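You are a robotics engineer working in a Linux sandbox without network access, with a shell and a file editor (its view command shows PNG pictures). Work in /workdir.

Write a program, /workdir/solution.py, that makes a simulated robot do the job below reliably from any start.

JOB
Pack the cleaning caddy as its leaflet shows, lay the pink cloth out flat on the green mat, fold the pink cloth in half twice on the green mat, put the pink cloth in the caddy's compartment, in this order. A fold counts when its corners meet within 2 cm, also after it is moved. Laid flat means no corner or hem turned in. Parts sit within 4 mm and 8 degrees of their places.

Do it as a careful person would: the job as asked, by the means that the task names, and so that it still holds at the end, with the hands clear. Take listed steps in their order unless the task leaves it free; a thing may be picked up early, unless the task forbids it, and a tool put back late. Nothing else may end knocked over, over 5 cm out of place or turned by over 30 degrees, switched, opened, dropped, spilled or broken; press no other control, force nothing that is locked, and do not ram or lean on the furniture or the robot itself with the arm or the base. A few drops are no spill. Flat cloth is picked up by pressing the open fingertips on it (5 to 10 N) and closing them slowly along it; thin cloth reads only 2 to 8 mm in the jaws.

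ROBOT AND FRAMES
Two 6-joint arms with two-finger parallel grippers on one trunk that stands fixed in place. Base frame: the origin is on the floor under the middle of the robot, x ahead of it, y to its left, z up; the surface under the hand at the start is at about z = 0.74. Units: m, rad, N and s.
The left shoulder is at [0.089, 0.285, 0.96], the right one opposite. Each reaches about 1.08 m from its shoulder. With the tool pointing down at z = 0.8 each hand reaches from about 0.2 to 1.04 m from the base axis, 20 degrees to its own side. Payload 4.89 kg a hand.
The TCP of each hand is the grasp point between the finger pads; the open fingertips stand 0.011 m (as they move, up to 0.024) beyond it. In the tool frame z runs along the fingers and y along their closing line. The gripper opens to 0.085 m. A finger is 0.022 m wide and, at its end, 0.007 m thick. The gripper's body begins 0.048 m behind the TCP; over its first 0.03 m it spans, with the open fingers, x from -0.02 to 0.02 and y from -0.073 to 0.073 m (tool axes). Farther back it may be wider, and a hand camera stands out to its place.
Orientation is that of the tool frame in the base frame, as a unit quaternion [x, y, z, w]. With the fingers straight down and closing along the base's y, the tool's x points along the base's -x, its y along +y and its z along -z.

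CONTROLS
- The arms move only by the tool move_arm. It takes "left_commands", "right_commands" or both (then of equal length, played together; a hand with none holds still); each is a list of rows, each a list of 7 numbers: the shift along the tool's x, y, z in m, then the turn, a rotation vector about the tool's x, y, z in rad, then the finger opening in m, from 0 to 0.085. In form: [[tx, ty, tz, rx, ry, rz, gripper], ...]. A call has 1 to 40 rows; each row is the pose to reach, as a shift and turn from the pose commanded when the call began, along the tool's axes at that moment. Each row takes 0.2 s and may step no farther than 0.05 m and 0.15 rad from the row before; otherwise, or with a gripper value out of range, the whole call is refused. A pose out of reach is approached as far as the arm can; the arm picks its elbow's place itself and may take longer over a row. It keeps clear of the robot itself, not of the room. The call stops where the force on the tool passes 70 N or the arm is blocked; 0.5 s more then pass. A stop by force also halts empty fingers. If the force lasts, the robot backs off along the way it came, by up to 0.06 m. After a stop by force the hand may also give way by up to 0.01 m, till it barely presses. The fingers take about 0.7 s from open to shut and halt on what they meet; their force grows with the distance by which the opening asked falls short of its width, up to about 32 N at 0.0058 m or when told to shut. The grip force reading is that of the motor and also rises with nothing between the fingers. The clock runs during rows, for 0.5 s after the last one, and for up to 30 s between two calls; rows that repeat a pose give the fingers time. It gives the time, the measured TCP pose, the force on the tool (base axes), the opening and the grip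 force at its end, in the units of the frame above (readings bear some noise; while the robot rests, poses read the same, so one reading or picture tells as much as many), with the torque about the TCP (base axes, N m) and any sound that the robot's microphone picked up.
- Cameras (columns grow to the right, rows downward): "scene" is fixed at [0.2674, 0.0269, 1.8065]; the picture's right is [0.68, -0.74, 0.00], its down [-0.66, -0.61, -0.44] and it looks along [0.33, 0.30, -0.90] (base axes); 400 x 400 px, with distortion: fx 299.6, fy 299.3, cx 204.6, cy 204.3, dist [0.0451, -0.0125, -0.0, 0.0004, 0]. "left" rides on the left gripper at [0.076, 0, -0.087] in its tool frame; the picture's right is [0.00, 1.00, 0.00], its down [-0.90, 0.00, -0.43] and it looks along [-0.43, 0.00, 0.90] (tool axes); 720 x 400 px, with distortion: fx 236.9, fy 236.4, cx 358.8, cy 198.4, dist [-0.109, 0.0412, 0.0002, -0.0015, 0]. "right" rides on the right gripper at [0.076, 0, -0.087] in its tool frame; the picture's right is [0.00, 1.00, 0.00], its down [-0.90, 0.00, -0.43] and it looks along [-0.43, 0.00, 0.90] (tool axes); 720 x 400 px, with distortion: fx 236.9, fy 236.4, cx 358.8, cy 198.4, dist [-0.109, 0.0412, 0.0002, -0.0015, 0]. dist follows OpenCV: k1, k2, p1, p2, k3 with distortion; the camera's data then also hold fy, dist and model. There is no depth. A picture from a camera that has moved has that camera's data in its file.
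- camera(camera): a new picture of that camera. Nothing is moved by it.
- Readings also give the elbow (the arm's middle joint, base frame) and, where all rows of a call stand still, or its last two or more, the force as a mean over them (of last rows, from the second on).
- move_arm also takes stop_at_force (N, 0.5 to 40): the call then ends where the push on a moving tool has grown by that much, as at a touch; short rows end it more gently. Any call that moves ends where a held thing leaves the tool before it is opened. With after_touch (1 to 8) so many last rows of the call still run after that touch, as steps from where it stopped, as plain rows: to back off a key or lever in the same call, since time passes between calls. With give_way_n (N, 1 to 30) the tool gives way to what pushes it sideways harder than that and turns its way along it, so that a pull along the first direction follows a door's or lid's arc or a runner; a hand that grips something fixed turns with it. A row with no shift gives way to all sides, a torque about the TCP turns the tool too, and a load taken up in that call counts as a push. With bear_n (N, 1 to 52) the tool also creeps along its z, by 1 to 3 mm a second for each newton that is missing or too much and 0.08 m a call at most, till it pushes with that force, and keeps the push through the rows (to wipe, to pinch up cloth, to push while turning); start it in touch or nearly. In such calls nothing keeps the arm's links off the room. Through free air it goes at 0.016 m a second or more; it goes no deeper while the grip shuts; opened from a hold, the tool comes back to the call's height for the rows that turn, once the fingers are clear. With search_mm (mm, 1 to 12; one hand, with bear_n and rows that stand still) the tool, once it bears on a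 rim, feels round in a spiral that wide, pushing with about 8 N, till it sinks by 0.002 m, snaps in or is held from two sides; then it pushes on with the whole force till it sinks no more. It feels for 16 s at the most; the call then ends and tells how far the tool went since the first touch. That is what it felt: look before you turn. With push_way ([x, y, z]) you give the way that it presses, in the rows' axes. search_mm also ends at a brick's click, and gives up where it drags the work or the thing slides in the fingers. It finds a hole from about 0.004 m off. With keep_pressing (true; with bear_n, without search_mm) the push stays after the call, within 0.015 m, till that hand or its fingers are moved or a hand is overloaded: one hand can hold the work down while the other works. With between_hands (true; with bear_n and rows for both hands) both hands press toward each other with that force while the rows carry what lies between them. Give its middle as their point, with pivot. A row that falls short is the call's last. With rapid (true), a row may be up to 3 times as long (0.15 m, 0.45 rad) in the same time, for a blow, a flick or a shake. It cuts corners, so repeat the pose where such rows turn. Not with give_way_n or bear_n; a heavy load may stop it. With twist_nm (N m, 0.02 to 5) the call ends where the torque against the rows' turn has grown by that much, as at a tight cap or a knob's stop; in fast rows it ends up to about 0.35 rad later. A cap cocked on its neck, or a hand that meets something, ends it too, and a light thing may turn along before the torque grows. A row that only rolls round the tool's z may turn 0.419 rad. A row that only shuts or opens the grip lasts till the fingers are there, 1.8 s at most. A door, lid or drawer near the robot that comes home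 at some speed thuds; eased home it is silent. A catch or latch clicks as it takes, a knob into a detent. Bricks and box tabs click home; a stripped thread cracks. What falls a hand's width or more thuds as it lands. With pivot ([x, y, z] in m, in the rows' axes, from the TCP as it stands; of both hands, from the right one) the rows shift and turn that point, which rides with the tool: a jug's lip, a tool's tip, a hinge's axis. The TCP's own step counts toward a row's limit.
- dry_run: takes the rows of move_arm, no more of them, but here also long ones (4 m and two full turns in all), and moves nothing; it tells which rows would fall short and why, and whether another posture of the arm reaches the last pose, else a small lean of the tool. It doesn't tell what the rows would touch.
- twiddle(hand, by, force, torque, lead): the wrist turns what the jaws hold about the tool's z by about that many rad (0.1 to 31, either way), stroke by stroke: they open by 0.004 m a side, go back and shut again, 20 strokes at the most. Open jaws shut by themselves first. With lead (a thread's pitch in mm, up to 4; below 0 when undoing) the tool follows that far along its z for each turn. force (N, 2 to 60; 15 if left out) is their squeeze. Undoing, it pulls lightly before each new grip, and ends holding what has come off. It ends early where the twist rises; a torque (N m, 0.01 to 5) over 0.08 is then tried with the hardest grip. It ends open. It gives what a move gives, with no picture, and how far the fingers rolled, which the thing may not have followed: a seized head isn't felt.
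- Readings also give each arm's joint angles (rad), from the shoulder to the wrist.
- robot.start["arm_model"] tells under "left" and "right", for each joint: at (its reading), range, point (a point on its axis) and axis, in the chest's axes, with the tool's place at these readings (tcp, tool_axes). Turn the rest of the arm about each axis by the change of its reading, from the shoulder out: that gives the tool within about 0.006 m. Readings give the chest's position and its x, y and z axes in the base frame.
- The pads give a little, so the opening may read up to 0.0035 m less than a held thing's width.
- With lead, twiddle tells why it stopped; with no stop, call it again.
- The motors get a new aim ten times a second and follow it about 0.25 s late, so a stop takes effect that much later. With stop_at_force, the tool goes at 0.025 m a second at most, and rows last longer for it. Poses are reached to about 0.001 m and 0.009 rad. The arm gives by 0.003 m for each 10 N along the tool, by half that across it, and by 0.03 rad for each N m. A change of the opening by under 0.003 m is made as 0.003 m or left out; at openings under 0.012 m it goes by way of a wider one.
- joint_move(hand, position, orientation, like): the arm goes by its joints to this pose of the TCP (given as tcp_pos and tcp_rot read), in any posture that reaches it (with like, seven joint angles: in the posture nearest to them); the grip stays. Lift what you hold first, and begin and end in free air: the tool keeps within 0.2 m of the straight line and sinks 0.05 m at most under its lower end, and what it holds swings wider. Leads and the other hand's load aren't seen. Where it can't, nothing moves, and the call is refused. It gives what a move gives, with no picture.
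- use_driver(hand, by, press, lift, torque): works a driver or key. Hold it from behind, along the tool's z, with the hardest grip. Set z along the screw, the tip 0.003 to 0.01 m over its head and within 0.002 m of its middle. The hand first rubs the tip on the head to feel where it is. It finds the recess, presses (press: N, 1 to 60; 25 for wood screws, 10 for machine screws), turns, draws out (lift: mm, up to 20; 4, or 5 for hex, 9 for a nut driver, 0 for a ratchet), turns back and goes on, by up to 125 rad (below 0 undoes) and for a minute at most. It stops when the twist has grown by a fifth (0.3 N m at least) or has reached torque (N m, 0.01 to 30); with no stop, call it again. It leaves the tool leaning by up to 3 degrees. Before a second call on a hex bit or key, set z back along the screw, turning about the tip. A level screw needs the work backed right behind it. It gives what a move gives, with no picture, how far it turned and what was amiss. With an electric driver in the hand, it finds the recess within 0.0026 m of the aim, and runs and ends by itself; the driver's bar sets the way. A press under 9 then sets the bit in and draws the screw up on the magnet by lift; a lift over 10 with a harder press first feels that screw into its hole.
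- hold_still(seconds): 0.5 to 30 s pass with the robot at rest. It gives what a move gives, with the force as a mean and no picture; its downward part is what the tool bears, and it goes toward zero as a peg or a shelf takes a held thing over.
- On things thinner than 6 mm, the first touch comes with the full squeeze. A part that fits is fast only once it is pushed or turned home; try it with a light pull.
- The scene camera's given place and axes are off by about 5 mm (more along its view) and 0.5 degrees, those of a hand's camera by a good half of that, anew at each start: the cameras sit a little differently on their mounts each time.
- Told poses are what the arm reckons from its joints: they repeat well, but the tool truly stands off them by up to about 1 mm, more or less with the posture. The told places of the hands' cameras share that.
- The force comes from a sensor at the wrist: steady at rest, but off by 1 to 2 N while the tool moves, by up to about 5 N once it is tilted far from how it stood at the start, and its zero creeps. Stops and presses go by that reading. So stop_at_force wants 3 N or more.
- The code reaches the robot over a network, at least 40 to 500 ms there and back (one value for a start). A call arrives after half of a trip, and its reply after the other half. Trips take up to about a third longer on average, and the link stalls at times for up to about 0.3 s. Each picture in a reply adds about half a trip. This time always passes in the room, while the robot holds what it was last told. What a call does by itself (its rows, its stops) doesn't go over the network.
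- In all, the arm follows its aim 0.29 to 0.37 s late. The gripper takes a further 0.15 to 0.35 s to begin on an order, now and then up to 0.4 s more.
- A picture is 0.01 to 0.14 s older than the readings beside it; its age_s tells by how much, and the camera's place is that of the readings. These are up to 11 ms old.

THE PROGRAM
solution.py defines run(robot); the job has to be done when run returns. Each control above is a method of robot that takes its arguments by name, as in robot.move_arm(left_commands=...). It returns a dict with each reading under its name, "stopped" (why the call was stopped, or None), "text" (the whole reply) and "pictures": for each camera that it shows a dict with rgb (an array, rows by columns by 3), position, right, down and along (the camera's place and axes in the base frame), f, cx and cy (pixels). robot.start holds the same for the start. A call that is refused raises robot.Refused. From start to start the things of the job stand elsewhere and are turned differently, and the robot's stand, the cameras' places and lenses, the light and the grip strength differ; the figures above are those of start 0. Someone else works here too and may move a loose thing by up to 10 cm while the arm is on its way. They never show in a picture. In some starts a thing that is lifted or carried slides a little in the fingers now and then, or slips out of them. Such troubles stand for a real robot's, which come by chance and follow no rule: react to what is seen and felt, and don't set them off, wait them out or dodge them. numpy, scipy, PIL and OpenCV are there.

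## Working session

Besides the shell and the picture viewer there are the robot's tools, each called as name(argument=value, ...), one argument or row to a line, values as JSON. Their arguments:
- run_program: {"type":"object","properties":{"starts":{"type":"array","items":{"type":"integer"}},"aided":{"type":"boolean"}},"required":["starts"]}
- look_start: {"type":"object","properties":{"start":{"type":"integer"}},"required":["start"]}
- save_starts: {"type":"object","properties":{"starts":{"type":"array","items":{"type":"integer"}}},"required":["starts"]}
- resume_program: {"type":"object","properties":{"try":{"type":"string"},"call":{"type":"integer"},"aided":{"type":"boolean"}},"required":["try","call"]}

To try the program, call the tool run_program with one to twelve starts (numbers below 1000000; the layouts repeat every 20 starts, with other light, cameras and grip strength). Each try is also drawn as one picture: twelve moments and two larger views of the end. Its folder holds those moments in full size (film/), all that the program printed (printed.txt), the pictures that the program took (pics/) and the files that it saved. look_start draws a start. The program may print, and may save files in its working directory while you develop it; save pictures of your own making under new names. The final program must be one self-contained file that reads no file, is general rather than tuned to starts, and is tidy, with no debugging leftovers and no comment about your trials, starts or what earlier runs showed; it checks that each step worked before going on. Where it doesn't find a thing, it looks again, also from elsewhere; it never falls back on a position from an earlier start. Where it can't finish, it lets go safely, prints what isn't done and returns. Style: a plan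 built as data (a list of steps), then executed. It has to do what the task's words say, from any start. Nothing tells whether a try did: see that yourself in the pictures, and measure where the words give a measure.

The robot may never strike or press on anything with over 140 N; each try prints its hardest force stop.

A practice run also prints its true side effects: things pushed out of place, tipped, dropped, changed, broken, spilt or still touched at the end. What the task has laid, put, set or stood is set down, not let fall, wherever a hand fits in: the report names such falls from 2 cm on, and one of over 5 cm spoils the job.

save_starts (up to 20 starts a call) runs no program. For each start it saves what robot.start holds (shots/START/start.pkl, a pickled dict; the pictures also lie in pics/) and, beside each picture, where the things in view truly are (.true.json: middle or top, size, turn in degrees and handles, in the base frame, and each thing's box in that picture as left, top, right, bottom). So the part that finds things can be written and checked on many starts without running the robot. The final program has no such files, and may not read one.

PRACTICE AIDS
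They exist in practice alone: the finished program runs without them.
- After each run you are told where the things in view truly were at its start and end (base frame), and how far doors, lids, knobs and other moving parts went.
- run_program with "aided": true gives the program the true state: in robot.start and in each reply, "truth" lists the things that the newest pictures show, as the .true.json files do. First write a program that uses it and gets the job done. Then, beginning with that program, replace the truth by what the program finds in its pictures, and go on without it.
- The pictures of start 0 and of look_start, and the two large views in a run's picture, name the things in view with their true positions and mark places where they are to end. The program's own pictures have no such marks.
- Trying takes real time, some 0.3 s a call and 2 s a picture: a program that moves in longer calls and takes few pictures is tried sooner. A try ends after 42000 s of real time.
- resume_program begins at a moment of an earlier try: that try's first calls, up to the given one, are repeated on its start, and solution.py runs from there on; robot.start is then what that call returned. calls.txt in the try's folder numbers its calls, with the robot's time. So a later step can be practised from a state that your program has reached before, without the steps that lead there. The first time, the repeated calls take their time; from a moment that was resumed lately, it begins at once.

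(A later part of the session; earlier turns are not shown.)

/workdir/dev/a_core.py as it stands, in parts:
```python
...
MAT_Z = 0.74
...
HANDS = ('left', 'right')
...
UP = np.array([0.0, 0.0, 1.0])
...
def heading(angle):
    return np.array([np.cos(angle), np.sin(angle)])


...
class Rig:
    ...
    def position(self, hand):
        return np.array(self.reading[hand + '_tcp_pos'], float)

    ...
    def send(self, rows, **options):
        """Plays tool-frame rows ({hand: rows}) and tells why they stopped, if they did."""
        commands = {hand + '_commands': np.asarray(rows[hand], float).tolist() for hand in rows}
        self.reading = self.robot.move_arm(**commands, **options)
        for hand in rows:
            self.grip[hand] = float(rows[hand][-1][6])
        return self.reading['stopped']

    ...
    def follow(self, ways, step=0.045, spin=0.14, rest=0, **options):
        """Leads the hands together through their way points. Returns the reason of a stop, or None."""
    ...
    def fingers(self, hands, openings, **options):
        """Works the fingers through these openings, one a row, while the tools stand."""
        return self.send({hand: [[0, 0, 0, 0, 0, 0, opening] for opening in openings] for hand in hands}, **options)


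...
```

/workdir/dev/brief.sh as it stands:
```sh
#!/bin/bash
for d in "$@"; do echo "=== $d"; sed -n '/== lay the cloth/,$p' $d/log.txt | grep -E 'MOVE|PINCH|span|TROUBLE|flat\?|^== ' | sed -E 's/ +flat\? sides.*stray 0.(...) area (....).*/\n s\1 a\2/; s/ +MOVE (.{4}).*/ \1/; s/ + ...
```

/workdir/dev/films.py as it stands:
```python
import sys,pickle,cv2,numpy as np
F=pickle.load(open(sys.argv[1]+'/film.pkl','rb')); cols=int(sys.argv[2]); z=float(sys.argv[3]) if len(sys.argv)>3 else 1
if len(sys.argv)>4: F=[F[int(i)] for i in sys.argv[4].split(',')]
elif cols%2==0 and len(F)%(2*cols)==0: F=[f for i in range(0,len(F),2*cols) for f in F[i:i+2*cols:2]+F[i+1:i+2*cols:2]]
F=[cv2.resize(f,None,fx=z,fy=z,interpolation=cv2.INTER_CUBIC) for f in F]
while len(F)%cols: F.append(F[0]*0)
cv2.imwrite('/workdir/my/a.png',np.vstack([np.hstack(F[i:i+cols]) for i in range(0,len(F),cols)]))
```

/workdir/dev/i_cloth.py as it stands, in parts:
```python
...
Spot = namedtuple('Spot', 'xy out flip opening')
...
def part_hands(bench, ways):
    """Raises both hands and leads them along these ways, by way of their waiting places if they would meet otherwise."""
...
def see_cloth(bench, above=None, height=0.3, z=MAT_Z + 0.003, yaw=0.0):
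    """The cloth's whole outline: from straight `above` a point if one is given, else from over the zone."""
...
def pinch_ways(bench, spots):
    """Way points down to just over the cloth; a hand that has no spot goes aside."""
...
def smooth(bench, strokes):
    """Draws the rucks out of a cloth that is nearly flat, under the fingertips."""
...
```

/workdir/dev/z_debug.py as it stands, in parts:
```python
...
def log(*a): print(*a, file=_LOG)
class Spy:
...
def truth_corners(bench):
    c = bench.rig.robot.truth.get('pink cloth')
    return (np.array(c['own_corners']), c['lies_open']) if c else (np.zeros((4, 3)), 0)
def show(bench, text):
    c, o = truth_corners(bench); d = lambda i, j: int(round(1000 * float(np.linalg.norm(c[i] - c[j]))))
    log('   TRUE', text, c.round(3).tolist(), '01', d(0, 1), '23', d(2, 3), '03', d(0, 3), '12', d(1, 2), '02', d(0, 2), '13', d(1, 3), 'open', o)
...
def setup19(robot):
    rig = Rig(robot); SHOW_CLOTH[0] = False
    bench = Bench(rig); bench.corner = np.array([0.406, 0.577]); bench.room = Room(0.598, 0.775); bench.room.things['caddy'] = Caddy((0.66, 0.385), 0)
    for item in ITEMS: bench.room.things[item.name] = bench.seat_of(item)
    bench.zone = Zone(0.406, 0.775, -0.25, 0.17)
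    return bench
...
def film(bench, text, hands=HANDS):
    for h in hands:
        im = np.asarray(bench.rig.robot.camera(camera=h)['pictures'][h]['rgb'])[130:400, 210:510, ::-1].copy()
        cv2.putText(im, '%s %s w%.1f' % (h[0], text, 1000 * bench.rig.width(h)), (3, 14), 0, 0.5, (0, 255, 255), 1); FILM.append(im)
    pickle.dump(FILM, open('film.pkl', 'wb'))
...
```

View /workdir/my/a.png

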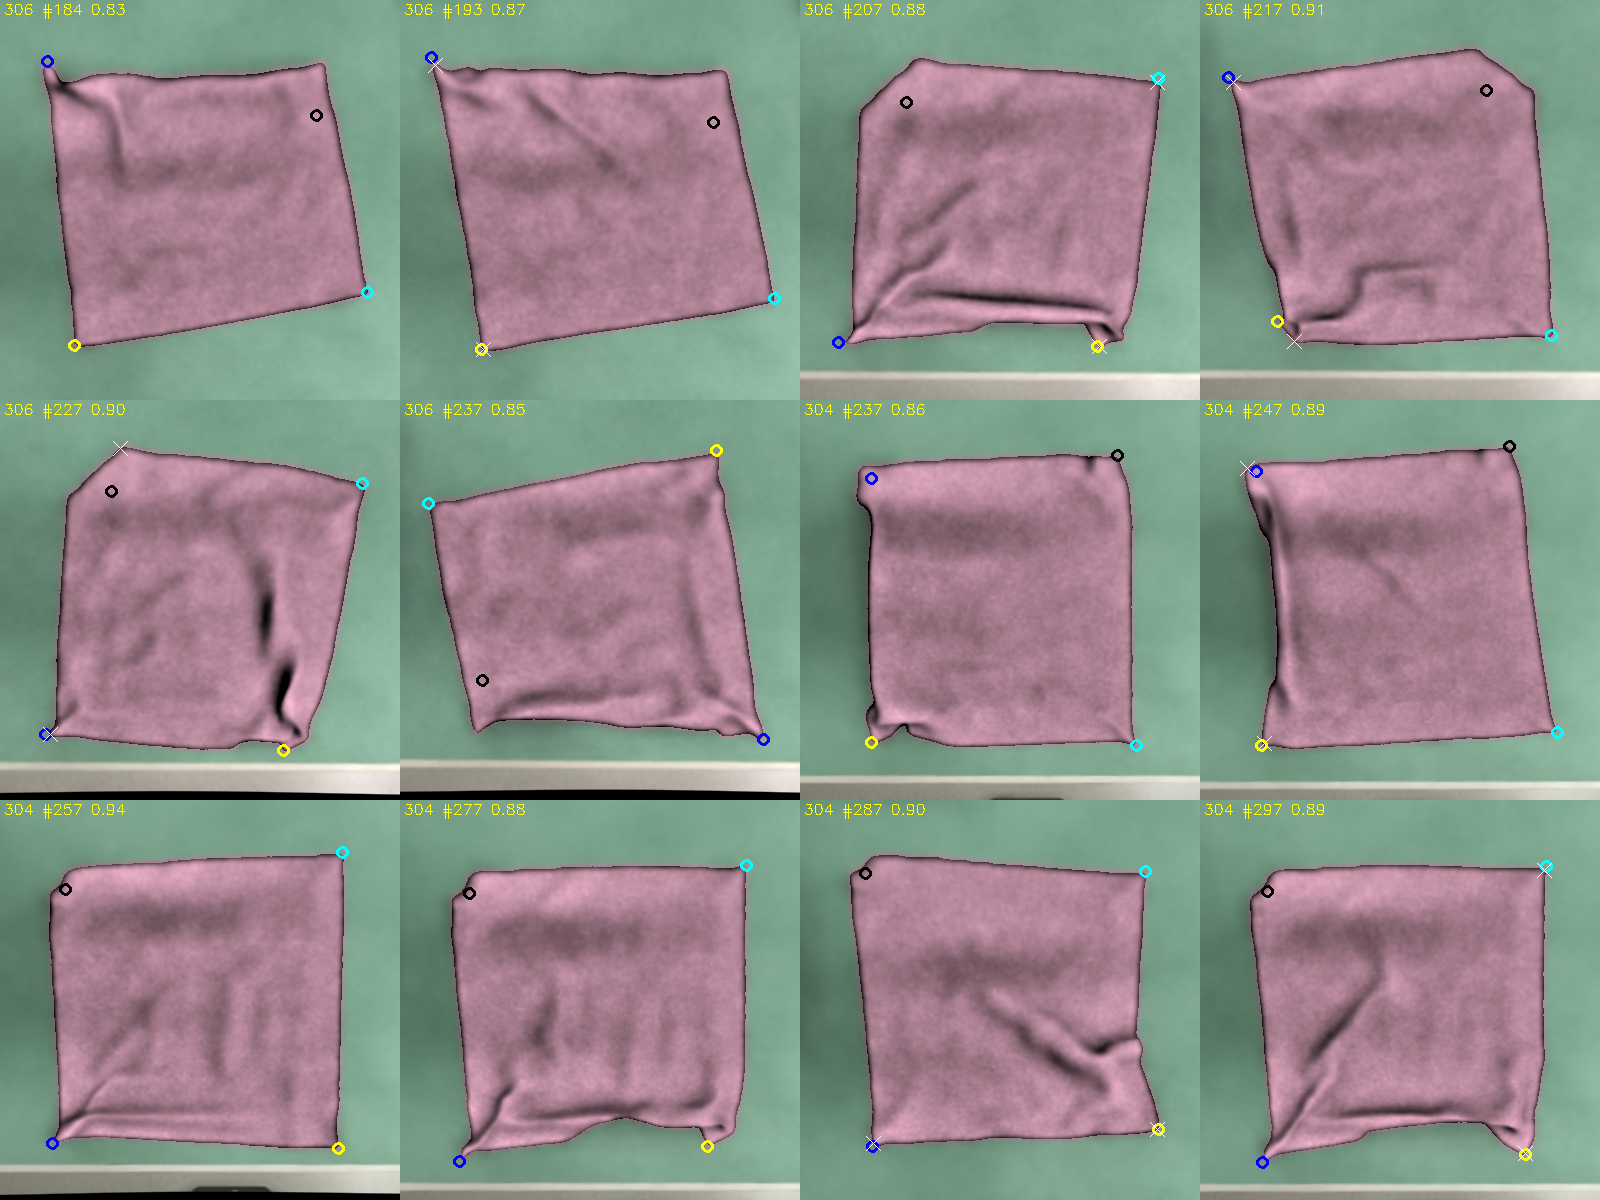

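```bash
cd /workdir; sed -n '/^#257 /,/^#267 /p' runs/032_start304/log.txt | cut -c1-250 | sed -E 's/ M\[[^]]*\]//g'; echo; sed -n '/^#184 /,/^#190 /p' runs/032_start306/log.txt | cut -c1-250| sed -E 's/ M\[[^]]*\]//g'; python3 -c "import mujoco" ; python3 -c "import numba"; which gcc cc g++
```

```text
#257 pic left
   TRUE seen 7 [[0.479, 0.232, 0.751], [0.474, -0.05, 0.749], [0.769, -0.056, 0.743], [0.733, 0.222, 0.741]] 01 282 23 280 03 254 12 295 02 409 13 376 open 0.94
   flat? sides [0.277 0.296 0.297 0.267] stray 0.019 area 0.929 [0.042 0.03  0.072 0.048]
   stroke lack 0.008 4
   stroke lack 0.011 2
   stroke lack 0.026 4
   stroke lack 0.008 4
   MOVE smooth
#258 t=631.7 l[0.6146, 0.2087, 0.7696] F[0.2, -0.3, 1.2] w0.0304 r[0.6189, -0.0342, 0.768] F[-0.2, 0.3, 0.2] w0.0299  (14s)
#259 t=633.8 l[0.6141, 0.2246, 0.765] F[-0.1, -3.1, 3.2] w0.0304 r[0.6203, -0.0492, 0.7652] F[-0.2, 3.2, 3.6] w0.0299 bear_n=4  (13s)
   TRUE stroked [[0.471, 0.229, 0.741], [0.474, -0.061, 0.749], [0.77, -0.055, 0.743], [0.733, 0.222, 0.741]] 01 290 23 279 03 262 12 296 02 412 13 384 open 0.96
#260 t=638.2 l[0.7396, 0.0834, 0.7692] F[0.1, -0.2, 0.4] w0.0304 r[0.4997, 0.0887, 0.7683] F[0.1, 0.2, 0.1] w0.0299  (12s)
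#261 t=640.5 l[0.7567, 0.0826, 0.7651] F[-5.0, -0.3, 6.2] w0.0304 r[0.4841, 0.089, 0.7651] F[2.9, -0.7, 3.7] w0.0299 bear_n=4  (13s)
   TRUE stroked [[0.468, 0.229, 0.741], [0.477, -0.058, 0.749], [0.771, -0.057, 0.743], [0.736, 0.218, 0.741]] 01 287 23 277 03 268 12 294 02 417 13 379 open 0.97
#262 t=644.0 l[0.7195, 0.1919, 0.768] F[0.4, 0.1, 1.0] w0.0304 r[0.5019, -0.0228, 0.7683] F[-0.4, 0.0, 0.4] w0.0299  (11s)
#263 t=646.5 l[0.7372, 0.2087, 0.765] F[-2.2, -2.3, 3.1] w0.0304 r[0.4854, -0.0395, 0.7653] F[2.2, 3.1, 3.6] w0.0299 bear_n=4  (14s)
   TRUE stroked [[0.486, 0.223, 0.741], [0.472, -0.066, 0.756], [0.766, -0.043, 0.743], [0.761, 0.235, 0.741]] 01 290 23 278 03 275 12 295 02 386 13 418 open 0.93
#264 t=651.1 l[0.5101, 0.2027, 0.7681] F[-0.2, 0.3, 1.1] w0.0304 r[0.736, -0.0268, 0.7678] F[0.0, 0.1, 0.5] w0.0299  (16s)
#265 t=653.3 l[0.4987, 0.2137, 0.7642] F[-0.7, -0.6, 0.3] w0.0304 r[0.7468, -0.0381, 0.7639] F[-2.4, 2.3, 4.8] w0.0304 bear_n=4  (3s)
   TRUE stroked [[0.527, 0.182, 0.741], [0.525, -0.098, 0.743], [0.717, -0.002, 0.744], [0.698, 0.21, 0.741]] 01 280 23 213 03 173 12 215 02 265 13 353 open 0.51
#266 t=656.9 l[0.6412, 0.087, 1.1125] F[-0.4, 0.0, -0.8] w0.0851 r[0.4153, -0.2547, 1.0597] F[-0.2, 0.0, -0.3] w0.0851  (6s)
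#267 pic left

#184 pic left
   TRUE seen 7 [[0.907, 0.217, 0.743], [0.623, 0.189, 0.746], [0.676, -0.103, 0.744], [0.851, -0.051, 0.746]] 01 285 23 183 03 274 12 297 02 395 13 331 open 0.83
   flat? sides [0.274 0.298 0.228 0.28 ] stray 0.011 area 0.836 [0.053 0.081 0.115 0.049]
   stroke lack 0.044 1
   stroke lack 0.005 0
   stroke lack 0.037 4
   stroke lack 0.018 4
   MOVE smooth
#185 t=416.6 l[0.8704, 0.0752, 0.7704] F[-0.2, -0.4, 0.3] w0.0296 r[0.6653, 0.045, 0.7701] F[0.9, -0.5, -0.5] w0.0301  (11s)
#186 t=419.1 l[0.904, 0.0807, 0.7646] F[-0.7, -1.1, 3.0] w0.0296 r[0.6327, 0.039, 0.7651] F[2.5, -0.1, 3.0] w0.0304 bear_n=4  (20s)
   TRUE stroked [[0.904, 0.221, 0.748], [0.615, 0.184, 0.747], [0.653, -0.103, 0.744], [0.829, -0.048, 0.745]] 01 291 23 184 03 279 12 290 02 410 13 316 open 0.84
#187 t=421.5 l[0.7796, 0.1157, 0.8683] F[2.1, -1.6, 0.4] w0.0296 r[0.7252, 0.0087, 0.8641] F[-1.5, 0.5, -1.6] w0.0301 STOP stopped in row 8 (right hand): the force on the tool passed its limit at 70 N (the readings are from after the stop) (hand on t
#188 t=427.3 l[0.6533, 0.1614, 0.7689] F[0.4, -0.5, 0.6] w0.0296 r[0.8723, -0.0316, 0.7695] F[1.2, -1.2, 0.2] w0.0301  (14s)
#189 t=429.6 l[0.6317, 0.1808, 0.765] F[3.2, -2.9, 3.5] w0.0296 r[0.8946, -0.0512, 0.7657] F[-1.7, 2.1, 4.0] w0.0304 bear_n=4  (17s)
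   TRUE stroked [[0.889, 0.208, 0.748], [0.597, 0.197, 0.752], [0.667, -0.083, 0.744], [0.849, -0.067, 0.741]] 01 292 23 183 03 278 12 289 02 366 13 365 open 0.8
#190 t=434.3 l[0.875, 0.1879, 0.7675] F[0.5, -1.0, 0.2] w0.0296 r[0.6998, -0.0706, 0.7677] F[1.0, -0.2, 0.5] w0.0301  (18s)Traceback (most recent call last):
  File "<string>", line 1, in <module>
    import numba
ModuleNotFoundError: No module named 'numba'
which: no gcc in (/usr/local/sbin:/usr/local/bin:/usr/sbin:/usr/bin:/sbin:/bin)
which: no cc in (/usr/local/sbin:/usr/local/bin:/usr/sbin:/usr/bin:/sbin:/bin)
which: no g++ in (/usr/local/sbin:/usr/local/bin:/usr/sbin:/usr/bin:/sbin:/bin)
```

```bash
cd /workdir; for s in 300 301 303 308 310; do echo "#### $s"; sed -n '/== lay the cloth/,$p' runs/032_start$s/log.txt | grep -E 'MOVE|span|TRUE (laid|stroked)|^==' | sed -E 's/ +TRUE ([a-z])[a-z 0-9]+ \[\[.*\]\] 01 ([0-9]+) 23 ([0-9]+) 03 ([0-9]+) 12 ([0-9]+) 02 ([0-9]+) 13 ([0-9]+) open /\1 \2,\3,\4,\5 \6,\7 /; s/ +MOVE (.{4}).*/\n\1/; s/ +span 0.(...) way /sp\1 /' | tr '\n' '~' | sed 's/~~/\n/g; s/~/ | /g' | grep -A0 -E 'smoo|sp2[2-6]' ; done
```

```text
#### 300
spre | sp244 -1 | l 226,122,269,63 278,149 0.48
spre | sp235 1 | l 251,277,256,269 395,346 0.82
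spre | sp248 -1 | l 277,270,274,260 408,353 0.85
smoo | s 271,284,291,266 418,365 0.95 | s 270,289,290,268 413,373 0.96 | s 261,296,294,266 382,405 0.91
spre | sp248 1 | l 258,297,279,285 405,384 0.89
smoo | s 291,291,291,289 407,415 0.98 | s 290,289,290,290 411,409 0.98 | s 293,287,292,295 434,389 0.93 | s 299,299,299,298 416,429 1.0 | == fold the cloth in half | l 298,298,6,4 295,301 0.5 | == lay the cloth out flat
--
spre | sp234 -1 | l 253,259,237,120 373,181 0.68
spre | sp233 1 | l 204,247,261,283 347,358 0.72
spre | sp253 -1 | l 187,264,277,265 377,321 0.77
smoo | s 200,275,276,268 392,322 0.85 | s 204,276,272,261 396,312 0.87 | s 230,289,287,261 368,385 0.85 | s 238,285,286,269 430,322 0.89
spre | sp253 1 | l 292,249,271,279 406,363 0.87
smoo | s 289,271,283,287 413,385 0.95 | s 288,276,287,295 377,431 0.91
spre | sp239 1 | l 294,259,267,283 399,380 0.83
smoo | s 287,270,272,292 404,388 0.9 | s 290,276,268,290 403,391 0.91 | s 293,275,289,293 376,434 0.86 | s 295,274,292,295 419,397 0.93
spre | sp257 -1 | l 277,293,277,275 409,385 0.88 | 
#### 301
spre | sp236 1 | l 254,297,297,278 403,392 0.89
smoo | s 289,291,296,287 411,412 0.98 | s 295,297,295,295 395,440 0.96 | s 297,298,297,298 430,411 1.0 | == fold the cloth in half | l 298,297,9,9 304,291 0.5 | == lay the cloth out flat
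--
spre | sp255 -1 | l 296,267,275,279 403,385 0.83
smoo | s 287,273,295,289 419,390 0.93 | s 297,294,298,297 401,437 0.98
smoo | s 293,294,291,291 408,419 0.98 | s 293,294,296,293 443,387 0.93
spre | sp251 1 | l 282,242,273,297 411,359 0.87
smoo | s 288,256,271,288 413,366 0.95 | s 286,257,271,289 416,361 0.95 | s 295,259,260,294 383,400 0.92
smoo | s 291,263,265,285 408,371 0.96 | s 292,262,264,287 410,369 0.97 | s 292,261,265,296 386,399 0.93 | s 295,267,270,296 429,365 0.98
spre | sp251 -1 | l 257,266,262,276 405,342 0.87
smoo | s 274,256,270,288 422,343 0.93 | s 291,263,266,295 379,408 0.92
smoo | s 289,263,261,283 404,369 0.94 | s 289,262,266,288 410,369 0.95 | s 282,264,269,280 381,392 0.91 | s 292,274,277,295 431,371 0.99 | 
#### 303
spre | sp241 -1 | l 205,100,93,197 28,296 0.27
--
spre | sp252 -1 | l 199,255,248,87 121,327 0.51
spre | sp227 1 | l 266,278,245,295 378,386 0.84
smoo | s 285,291,266,293 392,410 0.96 | s 285,287,272,290 389,413 0.96 | s 291,296,290,290 382,440 0.93 | s 293,299,293,296 424,411 0.99 | == fold the cloth in half | l 3,9,292,297 300,289 0.5 | == fold the cloth in half again | l 111,83,18,18 99,97 0.31 | == lay the cloth out flat
--
spre | sp243 1 | l 292,263,269,224 381,359 0.73
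spre | sp235 1 | l 274,276,245,231 351,376 0.81
smoo | s 289,278,266,228 364,387 0.86 | s 288,271,274,228 367,383 0.86 | s 291,283,274,232 333,424 0.84 | s 179,280,265,169 236,373 0.6
spre | sp262 -1 | l 292,282,268,251 395,380 0.86
smoo | s 292,278,284,273 401,396 0.95 | s 291,285,281,276 403,398 0.96 | s 293,292,289,291 433,390 0.96 | s 286,285,282,293 378,430 0.94
smoo | s 292,285,283,284 394,415 0.95 | s 292,288,283,285 402,410 0.97 | s 290,292,285,292 439,378 0.92
spre | sp239 1 | l 274,291,250,294 392,392 0.93
smoo | s 289,296,275,291 406,408 0.98 | s 292,293,284,289 412,408 0.98 | s 293,296,296,293 397,435 0.98
smoo | s 290,292,286,288 402,415 0.97 | s 291,287,285,289 405,410 0.98 | s 289,294,289,291 442,379 0.91
#### 308
spre | sp238 -1 | l 285,109,194,224 158,332 0.52
--
smoo | s 202,295,230,282 282,404 0.85
--
smoo | s 226,295,217,290 293,409 0.91
spre | sp265 1 | l 288,242,241,279 398,339 0.83
smoo | s 283,238,252,290 400,347 0.88 | s 292,245,251,292 365,396 0.81 | s 289,253,260,292 411,358 0.89
spre | sp255 -1 | l 278,291,281,284 407,395 0.93
spre | sp250 1 | l 294,273,268,280 394,394 0.85 | == lay the cloth out flat
smoo | s 287,289,286,291 411,404 0.97 | s 295,287,292,297 393,434 0.95 | s 294,293,296,297 424,410 1.0 | == fold the cloth in half | l 293,297,7,12 300,290 0.5 | == fold the cloth in half again | l 17,14,12,13 14,22 0.25 | == put the cloth in the compartment | l 77,15,9,82 16,77 0.24 | 
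#### 310
spre | sp257 -1 | l 281,281,295,256 400,386 0.88
smoo | s 288,293,287,259 405,392 0.94 | s 291,298,296,294 428,405 0.98 | s 290,298,296,293 400,432 0.97
smoo | s 292,289,290,294 404,420 0.98 | s 290,293,293,293 407,420 0.98 | s 294,296,297,296 433,403 0.97 | == fold the cloth in half | l 9,6,296,297 301,292 0.5 | == lay the cloth out flat
--
spre | sp267 -1 | l 256,284,264,160 392,267 0.75
--
spre | sp245 -1 | l 293,260,253,279 408,357 0.86
smoo | s 288,275,268,289 417,373 0.95 | s 290,272,275,285 416,376 0.98 | s 289,274,276,283 399,394 0.95
smoo | s 289,272,270,289 400,391 0.96 | s 291,269,274,289 402,391 0.97 | s 292,279,277,291 416,389 0.98 | == fold the cloth in half | l 277,278,20,30 294,260 0.5 | 
```

```bash
cd /workdir; for s in 303 308; do echo "#### $s"; head -1 runs/032_start$s/log.txt; sed -n '/== fold the cloth in half$/,$p' runs/032_start$s/log.txt | grep -v ' pic ' | head -62 | sed -E 's/ M\[[^]]*\]//g; s/ F\[[^]]*\]//g' | cut -c1-200 | sed -n '/again/,$p' | sed '/== lay the/,$d'; done; python3 dev/films.py runs/032_start308 3 1.5
```

```text
#### 303
VARIANT 1 DROP None
== fold the cloth in half again
   drapes 1.15 [-0.01]
#188 t=462.5 l[0.5858, 0.0075, 0.7673] w0.0452 r[0.5843, -0.1109, 0.767] w0.0452  (10s)
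#189 t=471.2 l[0.586, 0.0068, 0.7668] w0.0031 r[0.5847, -0.1102, 0.7662] w0.0044 bear_n=7  (93s)
   PINCH left try 0 open 0.045 w 0.0031 corner 1 126mm
   PINCH right try 0 open 0.045 w 0.0044 corner 1 181mm
   TRUE pinched [[0.458, 0.022, 0.741], [0.461, 0.022, 0.741], [0.722, 0.02, 0.741], [0.714, 0.021, 0.744]] 01 3 23 9 03 256 12 261 02 264 13 253 open 0.45
#190 t=473.1 l[0.5859, 0.0078, 0.9314] w0.0027 r[0.5843, -0.1104, 0.9308] w0.0044  (25s)
   TRUE lifted [[0.584, 0.02, 0.781], [0.564, -0.045, 0.741], [0.601, -0.042, 0.741], [0.602, 0.018, 0.777]] 01 79 23 70 03 19 12 37 02 76 13 82 open 0.09
#193 t=477.4 l[0.6693, 0.0397, 0.919] w0.0027 r[0.6684, -0.0766, 0.9197] w0.0044  (34s)
   TRUE hang [[0.686, 0.052, 0.779], [0.666, -0.038, 0.741], [0.672, -0.025, 0.741], [0.72, 0.05, 0.789]] 01 100 23 101 03 35 12 14 02 87 13 114 open 0.12
#194 t=480.7 l[0.4735, 0.0399, 0.7733] w0.0027 r[0.4731, -0.0752, 0.7744] w0.0044  (28s)
   TRUE laid [[0.607, 0.059, 0.747], [0.663, -0.037, 0.741], [0.667, -0.019, 0.741], [0.622, 0.051, 0.742]] 01 111 23 83 03 18 12 18 02 99 13 97 open 0.31
#195 t=482.3 l[0.4735, 0.0398, 0.7735] w0.0248 r[0.4731, -0.0752, 0.7746] w0.0252  (11s)
#196 t=483.4 l[0.4241, 0.0392, 0.8225] w0.0248 r[0.4235, -0.0759, 0.8232] w0.0252  (6s)
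#197 t=491.4 l[0.6173, -0.018, 0.9229] w0.0853 r[0.3663, -0.3562, 1.0608] w0.0853  (13s)
   TRUE seen 10 [[0.607, 0.059, 0.748], [0.663, -0.036, 0.741], [0.667, -0.019, 0.741], [0.622, 0.051, 0.742]] 01 110 23 83 03 18 12 17 02 99 13 96 open 0.31
   folded? sides [0.1419 0.1743 0.1853 0.1709] stray 0.0269
TROUBLE the fold is not neat
#199 t=493.3 l[0.6174, -0.0178, 0.9229] w0.0401 r[0.3663, -0.3562, 1.0608] w0.0394  (3s)
#200 t=496.9 l[0.3642, 0.4401, 1.0586] w0.0853 r[0.3664, -0.3579, 1.0598] w0.0853  (6s)
#### 308
VARIANT 0 DROP None
== fold the cloth in half again
   drapes 1.15 [-0.009]
#235 t=629.6 l[0.6886, 0.1, 0.7684] w0.0451 r[0.6888, -0.0163, 0.769] w0.0449  (16s)
#236 t=637.9 l[0.6893, 0.0995, 0.7675] w0.0043 r[0.6893, -0.0157, 0.7665] w0.0024 bear_n=7  (115s)
   PINCH left try 0 open 0.045 w 0.0043 corner 1 128mm
   PINCH right try 0 open 0.045 w 0.0024 corner 1 181mm
   TRUE pinched [[0.821, 0.116, 0.748], [0.562, 0.113, 0.752], [0.555, 0.112, 0.741], [0.82, 0.114, 0.743]] 01 259 23 265 03 5 12 13 02 266 13 258 open 0.46
#237 t=640.0 l[0.6895, 0.1009, 0.9303] w0.0043 r[0.6904, -0.0173, 0.931] w0.0024  (24s)
   TRUE lifted [[0.715, 0.11, 0.779], [0.672, 0.107, 0.775], [0.679, 0.112, 0.769], [0.708, 0.11, 0.771]] 01 43 23 29 03 11 12 10 02 37 13 36 open 0.12
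#240 t=645.1 l[0.7707, 0.1385, 0.9209] w0.0041 r[0.7706, 0.0205, 0.9201] w0.0024  (53s)
   TRUE hang [[0.816, 0.147, 0.792], [0.788, 0.153, 0.776], [0.799, 0.155, 0.774], [0.808, 0.141, 0.776]] 01 33 23 17 03 19 12 11 02 26 13 23 open 0.09
#241 t=648.8 l[0.5757, 0.1374, 0.7723] w0.0041 r[0.5758, 0.0202, 0.7737] w0.0024  (46s)
   TRUE laid [[0.723, 0.15, 0.755], [0.714, 0.154, 0.741], [0.727, 0.154, 0.742], [0.731, 0.143, 0.75]] 01 17 23 14 03 12 12 13 02 14 13 22 open 0.25
#242 t=650.5 l[0.5769, 0.138, 0.7725] w0.0252 r[0.5758, 0.0202, 0.7736] w0.0257  (16s)
#243 t=651.8 l[0.5262, 0.1379, 0.8212] w0.0252 r[0.5258, 0.02, 0.8215] w0.0252  (8s)
#244 t=660.2 l[0.7197, 0.0794, 0.9234] w0.0852 r[0.4209, -0.2585, 1.0612] w0.0852  (16s)
   TRUE seen 16 [[0.724, 0.15, 0.755], [0.715, 0.154, 0.741], [0.728, 0.154, 0.742], [0.732, 0.143, 0.75]] 01 17 23 14 03 12 12 13 02 14 13 22 open 0.26
   folded? sides [0.1492 0.1512 0.1478 0.1535] stray 0.0121
== put the cloth in the compartment
#246 t=665.1 l[0.6099, 0.3924, 1.0976] w0.0852  (9s)
#248 t=670.0 l[0.7135, 0.0814, 0.9225] w0.0852 r[0.4207, -0.2592, 1.0602] w0.0852  (9s)
   TRUE seen 17 [[0.724, 0.15, 0.755], [0.715, 0.154, 0.741], [0.728, 0.154, 0.742], [0.732, 0.143, 0.75]] 01 17 23 14 03 12 12 13 02 14 13 22 open 0.26
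   folded? sides [0.149  0.1509 0.1482 0.1537] stray 0.0123
   stow lean 1.2
#250 t=676.4 l[0.5631, 0.0788, 0.8385] w0.0504  (11s)
#251 t=678.0 l[0.5809, 0.0801, 0.7776] w0.0504  (4s)
#252 t=680.6 l[0.5853, 0.0805, 0.7707] w0.0125  (15s)
#253 t=688.0 l[0.5855, 0.0795, 0.771] w0.0029  (58s)
   TRUE bitten [[0.728, 0.15, 0.755], [0.72, 0.153, 0.741], [0.733, 0.152, 0.742], [0.736, 0.141, 0.749]] 01 16 23 13 03 13 12 13 02 14 13 22 open 0.25
#255 t=691.4 l[0.6301, 0.0799, 0.9434] w0.0029  (49s)
   TRUE up [[0.666, 0.133, 0.793], [0.618, 0.102, 0.784], [0.647, 0.141, 0.781], [0.659, 0.134, 0.782]] 01 58 23 14 03 13 12 49 02 24 13 52 open 0.11
#257 t=696.1 l[0.7852, 0.4206, 0.9386] w0.0029  (64s)
   TRUE over [[0.827, 0.469, 0.805], [0.791, 0.41, 0.79], [0.811, 0.472, 0.786], [0.825, 0.466, 0.79]] 01 71 23 16 03 15 12 65 02 25 13 66 open 0.12
#258 t=699.6 l[0.6804, 0.4196, 0.79] w0.0029  (46s)
   TRUE laid [[0.826, 0.478, 0.759], [0.763, 0.436, 0.746], [0.826, 0.489, 0.748], [0.829, 0.475, 0.751]] 01 77 23 15 03 9 12 82 02 16 13 77 open 0.24
#259 t=701.1 l[0.6805, 0.4195, 0.7901] w0.0216  (12s)
#260 t=702.4 l[0.6403, 0.4201, 0.847] w0.0216  (5s)
#261 t=706.8 l[0.8224, 0.4217, 0.9227] w0.0852 r[0.4202, -0.2584, 1.0604] w0.0852  (10s)
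   TRUE seen 18 [[0.826, 0.479, 0.758], [0.763, 0.436, 0.746], [0.827, 0.49, 0.748], [0.83, 0.476, 0.75]] 01 77 23 14 03 9 12 84 02 15 13 78 open 0.25
   folded? sides [0.1342 0.1527 0.1427 0.1545] stray 0.0110
   in caddy [0.0938929  0.07417067] [-0.01099363 -0.000845  ]
#263 t=711.6 l[0.4204, 0.5359, 1.0594] w0.0852 r[0.4192, -0.2583, 1.0598] w0.0852  (10s)
```

View /workdir/my/a.png

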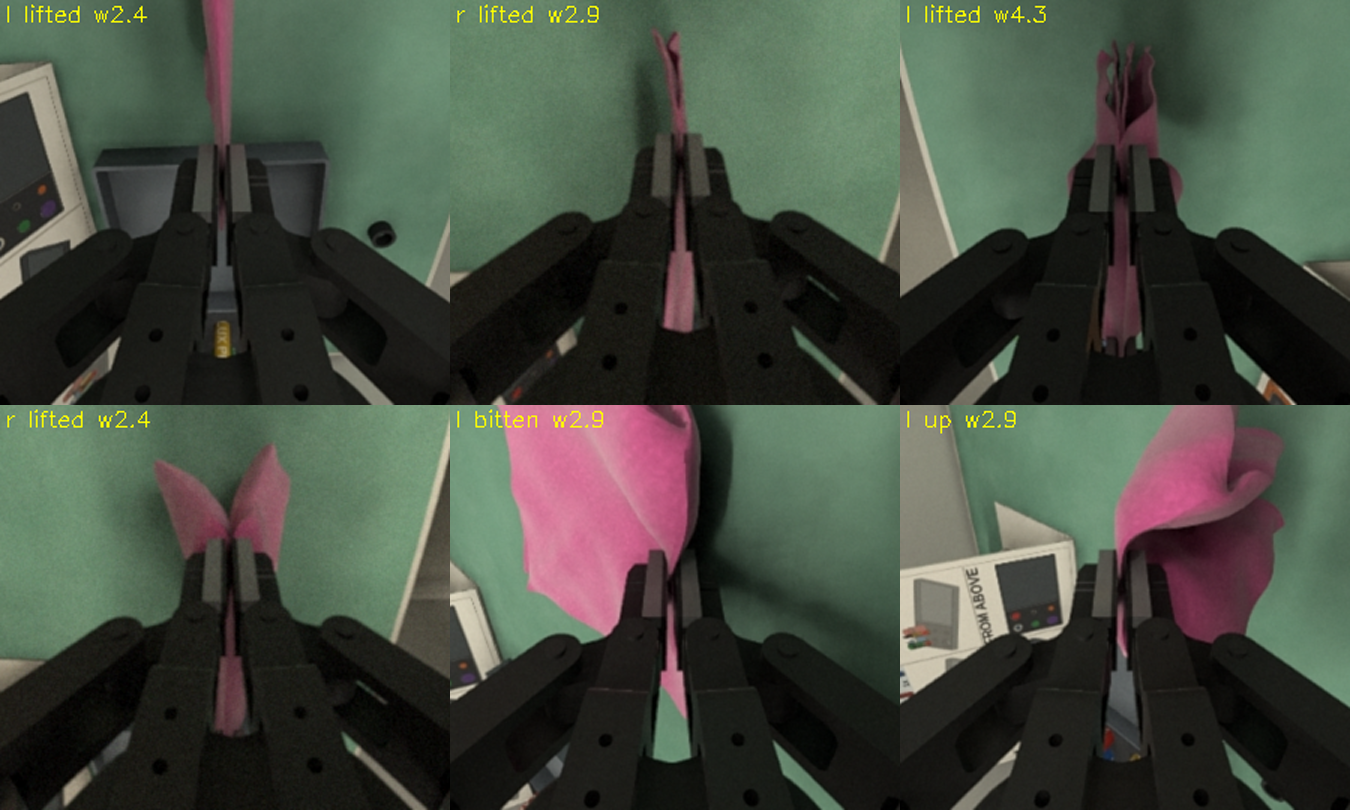

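```bash
cd /workdir; cat dev/r6.py dev/r7.py; for d in runs/02[4-9]_start19 runs/03[01]_start19; do echo "# $d"; grep -E 'PINCH|TRUE (pinched|lifted|laid|up|bitten)' $d/log.txt | sed -E 's/TRUE ([a-z 0-9]+) \[\[.*\]\]/\1/' | cut -c1-110 | tr -s ' ' | tr '\n' '|' | cut -c1-900; echo; done; head -c 1500 runs/024_start19/calls.txt | tail -c 600; grep -n '^6[01]\b' runs/024_start19/calls.txt | cut -c1-200
```

```text
def trial(bench, opening, force, dx, last, unload=False, n=4):
    rig = bench.rig; c = truth_corners(bench)[0][:, :2]; mx = c[:, 0].mean() + dx; y0 = c[:, 1].mean(); inset = 0.015
    log('== trial', opening, force, dx, last, unload)
    spots = {'left': Spot(np.array([mx, y0 - inset]), heading(np.pi / 2), np.pi, opening), 'right': Spot(np.array([mx, y0 - inset - 0.118]), heading(-np.pi / 2), np.pi, opening)}
    ways = pinch_ways(bench, spots)
    rig.follow({h: w[1:] for h, w in ways.items()} if rig.position('left')[2] < 0.82 else ways)
    rows = lambda ops: {h: [[0, 0, 0, 0, 0, 0, o] for o in ops] for h in HANDS}
    rig.send(rows([opening] * 2 + list(np.linspace(opening, 0.012, n)) + ([] if unload else [last] * 2)), bear_n=force)
    if unload: rig.follow({h: [(rig.position(h) + 0.002 * UP, None, None)] for h in HANDS}); rig.fingers(HANDS, [last])
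    show(bench, 'pinched')
    rig.follow({h: [(rig.position(h) + 0.05 * UP, None, None)] for h in HANDS}, step=0.02); film(bench, 'o%d f%d l%d' % (1000 * opening, force, 1000 * last)); show(bench, 'up')
    rig.follow({h: [(rig.position(h) - 0.045 * UP, None, None)] for h in HANDS}, step=0.02)
    rig.send(rows([last] * 2 + list(np.linspace(0.012, opening + 0.02, 5))), bear_n=5)
    rig.follow({h: [(rig.position(h) + 0.02 * UP, None, None)] for h in HANDS}); show(bench, 'back')
def run(robot):
    robot = Spy(robot); bench = setup19(robot); rig = bench.rig
    bench.cloth = see_cloth(bench, bench.zone.middle, 0.28, MAT_Z + 0.004, -np.pi / 2)
    trial(bench, 0.045, 7, 0, 0.004)
    trial(bench, 0.045, 7, 0, 0, True)
    trial(bench, 0.045, 7, 0.004, 0)
    trial(bench, 0.052, 7, 0, 0)
    trial(bench, 0.037, 7, 0, 0)
    trial(bench, 0.07, 7, 0, 0, n=7)
def run(robot):
    global VARIANT
    robot = Spy(robot); bench = setup19(robot); rig = bench.rig; VARIANT = 0
    outline = see_cloth(bench); flatness(outline)
    routine, plan, held = next_move(bench, outline, [], False); log('MOVE', routine.__name__); routine(bench, *plan)
    for step in (lay_flat, fold_once):
        try: log('==', step.__name__); step(bench)
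        except Trouble as e: log('TROUBLE', e); print('TROUBLE', step.__name__, e); break
# runs/024_start19
 PINCH left try 0 open 0.040 w 0.0035 corner 0 131mm| PINCH right try 0 open 0.040 w 0.0029 corner 2 131mm| pinched 01 261 23 260 03 297 12 296 02 390 13 399 open 0.9| PINCH left try 0 open 0.045 w 0.0038 corner 0 124mm| PINCH right try 0 open 0.045 w 0.0038 corner 0 179mm| pinched 01 8 23 9 03 259 12 259 02 251 13 267 open 0.45| bitten 01 12 23 18 03 10 12 14 02 16 13 20 open 0.27|

# runs/025_start19

# runs/026_start19

# runs/027_start19
 PINCH left try 0 open 0.060 w 0.0112 corner 2 120mm| PINCH right try 0 open 0.060 w 0.0096 corner 0 173mm| pinched 01 7 23 12 03 252 12 247 02 241 13 258 open 0.43|

# runs/028_start19
 pinched 01 8 23 9 03 260 12 260 02 252 13 268 open 0.45| up 01 5 23 13 03 254 12 248 02 243 13 260 open 0.43| pinched 01 13 23 4 03 278 12 267 02 280 13 265 open 0.46| up 01 30 23 6 03 273 12 245 02 272 13 246 open 0.44|

# runs/029_start19
 pinched 01 8 23 10 03 261 12 260 02 252 13 269 open 0.44| up 01 4 23 19 03 249 12 238 02 234 13 253 open 0.42| pinched 01 9 23 18 03 233 12 226 02 218 13 242 open 0.43| up 01 9 23 19 03 197 12 189 02 180 13 206 open 0.37| pinched 01 9 23 14 03 211 12 210 02 201 13 220 open 0.4| up 01 9 23 13 03 177 12 175 02 166 13 185 open 0.34| pinched 01 8 23 25 03 214 12 197 02 191 13 220 open 0.4| up 01 7 23 26 03 194 12 175 02 170 13 199 open 0.37| pinched 01 8 23 33 03 195 12 173 02 166 13 201 open 0.38| up 01 8 23 35 03 176 12 152 02 145 13 182 open 0.36| pinched 01 9 23 45 03 164 12 129 02 121 13 171 open 0.35| up 01 9 23 40 03 132 12 101 02 94 13 139 open 0.29|

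# runs/030_start19
 PINCH left try 0 open 0.040 w 0.0035 corner 3 113mm| laid 01 100 23 28 03 202 12 251 02 231 13 225 open 0.36| PINCH left try 0 open 0.040 w 0.0035 corner 0 24mm| laid 01 184 23 58 03 280 12 237 02 336 13 202 open 0.37| PINCH left try 0 open 0.040 w 0.0102 corner 0 22mm| PINCH right try 0 open 0.040 w 0.0026 corner 2 24mm| laid 01 246 23 177 03 219 12 176 02 313 13 27 open 0.3|

# runs/031_start19
 PINCH left try 0 open 0.040 w 0.0019 corner 1 26mm| PINCH right try 0 open 0.040 w 0.0038 corner 0 24mm| PINCH left try 1 open 0.045 w 0.0045 corner 1 27mm| laid 01 261 23 296 03 299 12 268 02 406 13 387 open 0.9| PINCH left try 0 open 0.040 w 0.0032 corner 2 129mm| PINCH right try 0 open 0.040 w 0.0032 corner 3 131mm| pinched 01 296 23 296 03 261 12 259 02 387 13 401 open 0.89| lifted 01 294 23 291 03 4 12 9 02 289 13 295 open 0.09| laid 01 297 23 295 03 4 12 6 02 295 13 297 open 0.48|

ove_arm
47 117.7 s camera
48 121.8 s move_arm
49 124.1 s move_arm
50 128.5 s move_arm
51 130.8 s move_arm
52 134.3 s move_arm
53 134.4 s camera
54 141.1 s move_arm
55 149.4 s move_arm
56 155.6 s move_arm
57 158.8 s move_arm
58 160.2 s move_arm
59 161.4 s move_arm
60 168.0 s move_arm
61 168.2 s camera
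62 173.8 s move_arm
63 181.8 s move_arm
64 186.8 s move_arm
65 189.9 s move_arm
66 191.5 s move_arm
67 192.8 s move_arm
68 195.1 s move_arm
69 195.3 s camera
70 197.4 s move_arm
71 199.7 s move_arm
72 205.5 s move_arm
73 207.3 s move_arm
74 209.1 s move_arm
75 210.8 s move_arm
76 212.0 s move_arm
60:60 168.0 s move_arm
61:61 168.2 s camera
```

```bash
cd /workdir; for d in runs/028_start19 runs/029_start19; do echo "# $d"; grep -v ' pic ' $d/log.txt | sed -E 's/ F\[[^]]*\]//g; s/ M\[[^]]*\]//g; s/([lr])\[[^,]*, [^,]*, ([^]]*)\]/\1 \2/g; s/TRUE ([a-z 0-9]+) \[\[.*\]\]/\1/' | cut -c1-120 | head -24; done; python3 dev/films.py runs/029_start19 6 1
```

```text
# runs/028_start19
#1 t=169.7 l 0.9227 w0.0848 r 1.06 w0.0851  (2s)
   seen 1 01 8 23 9 03 295 12 295 02 287 13 303 open 0.51
== trial 0.045 7 0.015
#3 t=174.3 l 0.7689 w0.0448 r 0.7698 w0.0451  (9s)
#4 t=177.3 l 0.7664 w0.0269 r 0.7654 w0.0282 bear_n=7  (28s)
#7 t=179.6 l 0.7669 w0.0144 r 0.7659 w0.0157 bear_n=7  (22s)
#10 t=186.7 l 0.7671 w0.0048 r 0.7659 w0.0038 bear_n=7  (87s)
   pinched 01 8 23 9 03 260 12 260 02 252 13 268 open 0.45
#13 t=189.3 l 0.8032 w0.0026 r 0.803 w0.0029  (22s)
   up 01 5 23 13 03 254 12 248 02 243 13 260 open 0.43
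#16 t=191.1 l 0.7738 w0.0026 r 0.7742 w0.0029  (14s)
#17 t=193.6 l 0.7737 w0.0304 r 0.7751 w0.0301  (19s)
#18 t=194.8 l 0.8431 w0.0304 r 0.8425 w0.0301  (6s)
#19 t=200.6 l 0.7696 w0.0304 r 0.7699 w0.0301  (11s)
#20 t=203.4 l 0.7659 w0.0304 r 0.7659 w0.0294 bear_n=4  (22s)
   stroked 01 6 23 10 03 294 12 292 02 288 13 298 open 0.46
== trial 0.035 10 0.015
#21 t=209.8 l 0.7665 w0.0355 r 0.7664 w0.0349  (22s)
#22 t=212.7 l 0.7663 w0.0240 r 0.7657 w0.0221 bear_n=10  (25s)
#25 t=215.5 l 0.7667 w0.0134 r 0.7659 w0.0122 bear_n=10  (22s)
#28 t=216.8 l 0.7672 w0.0109 r 0.7662 w0.0112 bear_n=10 STOP stopped in row 1 (right hand): the held thing left the tool
   pinched 01 13 23 4 03 278 12 267 02 280 13 265 open 0.46
#31 t=219.5 l 0.8067 w0.0026 r 0.8059 w0.0026  (24s)
   up 01 30 23 6 03 273 12 245 02 272 13 246 open 0.44
# runs/029_start19
#1 t=169.7 l 0.9227 w0.0848 r 1.06 w0.0851  (3s)
   seen 1 01 8 23 9 03 295 12 295 02 287 13 303 open 0.51
== trial 0.045 7 0 0.004 False
#3 t=174.1 l 0.7689 w0.0448 r 0.7696 w0.0451  (11s)
#4 t=179.6 l 0.7668 w0.0032 r 0.7659 w0.0045 bear_n=7  (63s)
   pinched 01 8 23 10 03 261 12 260 02 252 13 269 open 0.44
#5 t=181.1 l 0.8135 w0.0029 r 0.8127 w0.0032  (19s)
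   up 01 4 23 19 03 249 12 238 02 234 13 253 open 0.42
#8 t=183.0 l 0.7689 w0.0029 r 0.7675 w0.0032  (16s)
#9 t=186.5 l 0.7612 w0.0653 r 0.7593 w0.0656 bear_n=5  (37s)
#10 t=187.5 l 0.7811 w0.0653 r 0.7775 w0.0646  (8s)
   back 01 9 23 20 03 267 12 260 02 251 13 275 open 0.48
== trial 0.045 7 0 0 True
#11 t=188.8 l 0.7684 w0.0451 r 0.7684 w0.0451  (8s)
#12 t=192.7 l 0.7668 w0.0131 r 0.7661 w0.0131 bear_n=7  (44s)
#13 t=193.8 l 0.7669 w0.0131 r 0.7662 w0.0131  (12s)
#14 t=195.9 l 0.767 w0.0112 r 0.7663 w0.0109  (28s)
   pinched 01 9 23 18 03 233 12 226 02 218 13 242 open 0.43
#15 t=197.4 l 0.8151 w0.0112 r 0.8153 w0.0109  (18s)
   up 01 9 23 19 03 197 12 189 02 180 13 206 open 0.37
#18 t=199.3 l 0.7706 w0.0112 r 0.7709 w0.0109  (14s)
#19 t=203.1 l 0.7599 w0.0656 r 0.7603 w0.0656 bear_n=5  (37s)
#20 t=204.2 l 0.7777 w0.0653 r 0.7794 w0.0656  (10s)
   back 01 9 23 13 03 247 12 247 02 239 13 256 open 0.46
```

View /workdir/my/a.png

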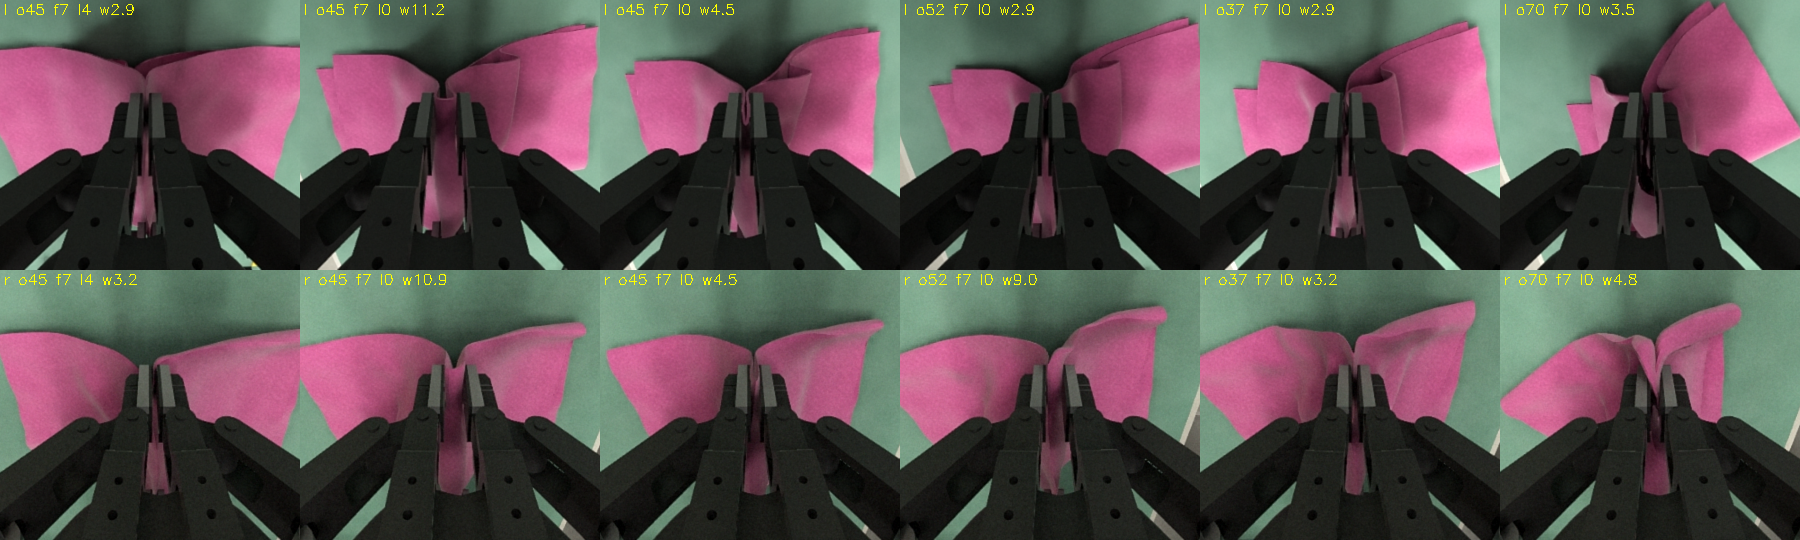

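```bash
cd /workdir; cat dev/r5.py; cat > dev/r8.py <<'E'
def trial(bench, opening, last, dx=0):
    rig = bench.rig; c = truth_corners(bench)[0][:, :2]; mx = c[:, 0].mean() + dx; y0 = c[:, 1].mean(); inset = 0.015
    log('== trial', opening, last, time.strftime('%H:%M:%S'))
    spots = {'left': Spot(np.array([mx, y0 - inset]), heading(np.pi / 2), 0, opening), 'right': Spot(np.array([mx, y0 - inset - 0.118]), heading(-np.pi / 2), 0, opening)}
    part_hands(bench, pinch_ways(bench, spots))
    rows = lambda ops: {h: [[0, 0, 0, 0, 0, 0, o] for o in ops] for h in HANDS}
    forces = lambda: log('   GRIP', [rig.reading[h + '_gripper_force'] for h in HANDS])
    rig.send(rows([opening] * 2 + list(np.linspace(opening, last, 5))), bear_n=7); forces()
    show(bench, 'pinched')
    rig.follow({h: [(rig.position(h) + 0.07 * UP, None, None)] for h in HANDS}, step=0.025, rest=3); forces(); film(bench, 'o%d l%.1f' % (1000 * opening, 1000 * last)); show(bench, 'up')
    rig.follow({h: [(rig.position(h) - 0.06 * UP, None, None)] for h in HANDS}, step=0.03)
    rig.fingers(HANDS, [0.03])
    c = truth_corners(bench)[0][:, :2]
    ends = {'left': Spot(np.array([c[:, 0].max() - 0.03, y0 - 0.06]), heading(0), 0, 0.06), 'right': Spot(np.array([c[:, 0].min() + 0.03, y0 - 0.06]), heading(np.pi), np.pi, 0.06)}
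    smooth(bench, [(ends, (0.3 - np.ptp(c[:, 0])) / 2 + 0.005)])
def run(robot):
    robot = Spy(robot); bench = setup19(robot); rig = bench.rig
    bench.cloth = see_cloth(bench, bench.zone.middle, 0.28, MAT_Z + 0.004, -np.pi / 2)
    for last in RNG.permutation([0.0065, 0.008, 0.0095])[:2]: trial(bench, 0.045, last)
E
dev/mk.sh h_outline.py i_cloth.py j_fold.py k_plan.py z_debug.py r8.py
```

```text
def run(robot):
    robot = Spy(robot); bench = setup19(robot); rig = bench.rig
    bench.cloth = see_cloth(bench, bench.zone.middle, 0.28, MAT_Z + 0.004, -np.pi / 2)
    for step in (fold_again, stow):
        try: log('==', step.__name__); step(bench)
        except Trouble as e: log('TROUBLE', e); print('TROUBLE', step.__name__, e); break
    print('clock', robot.clock)
```

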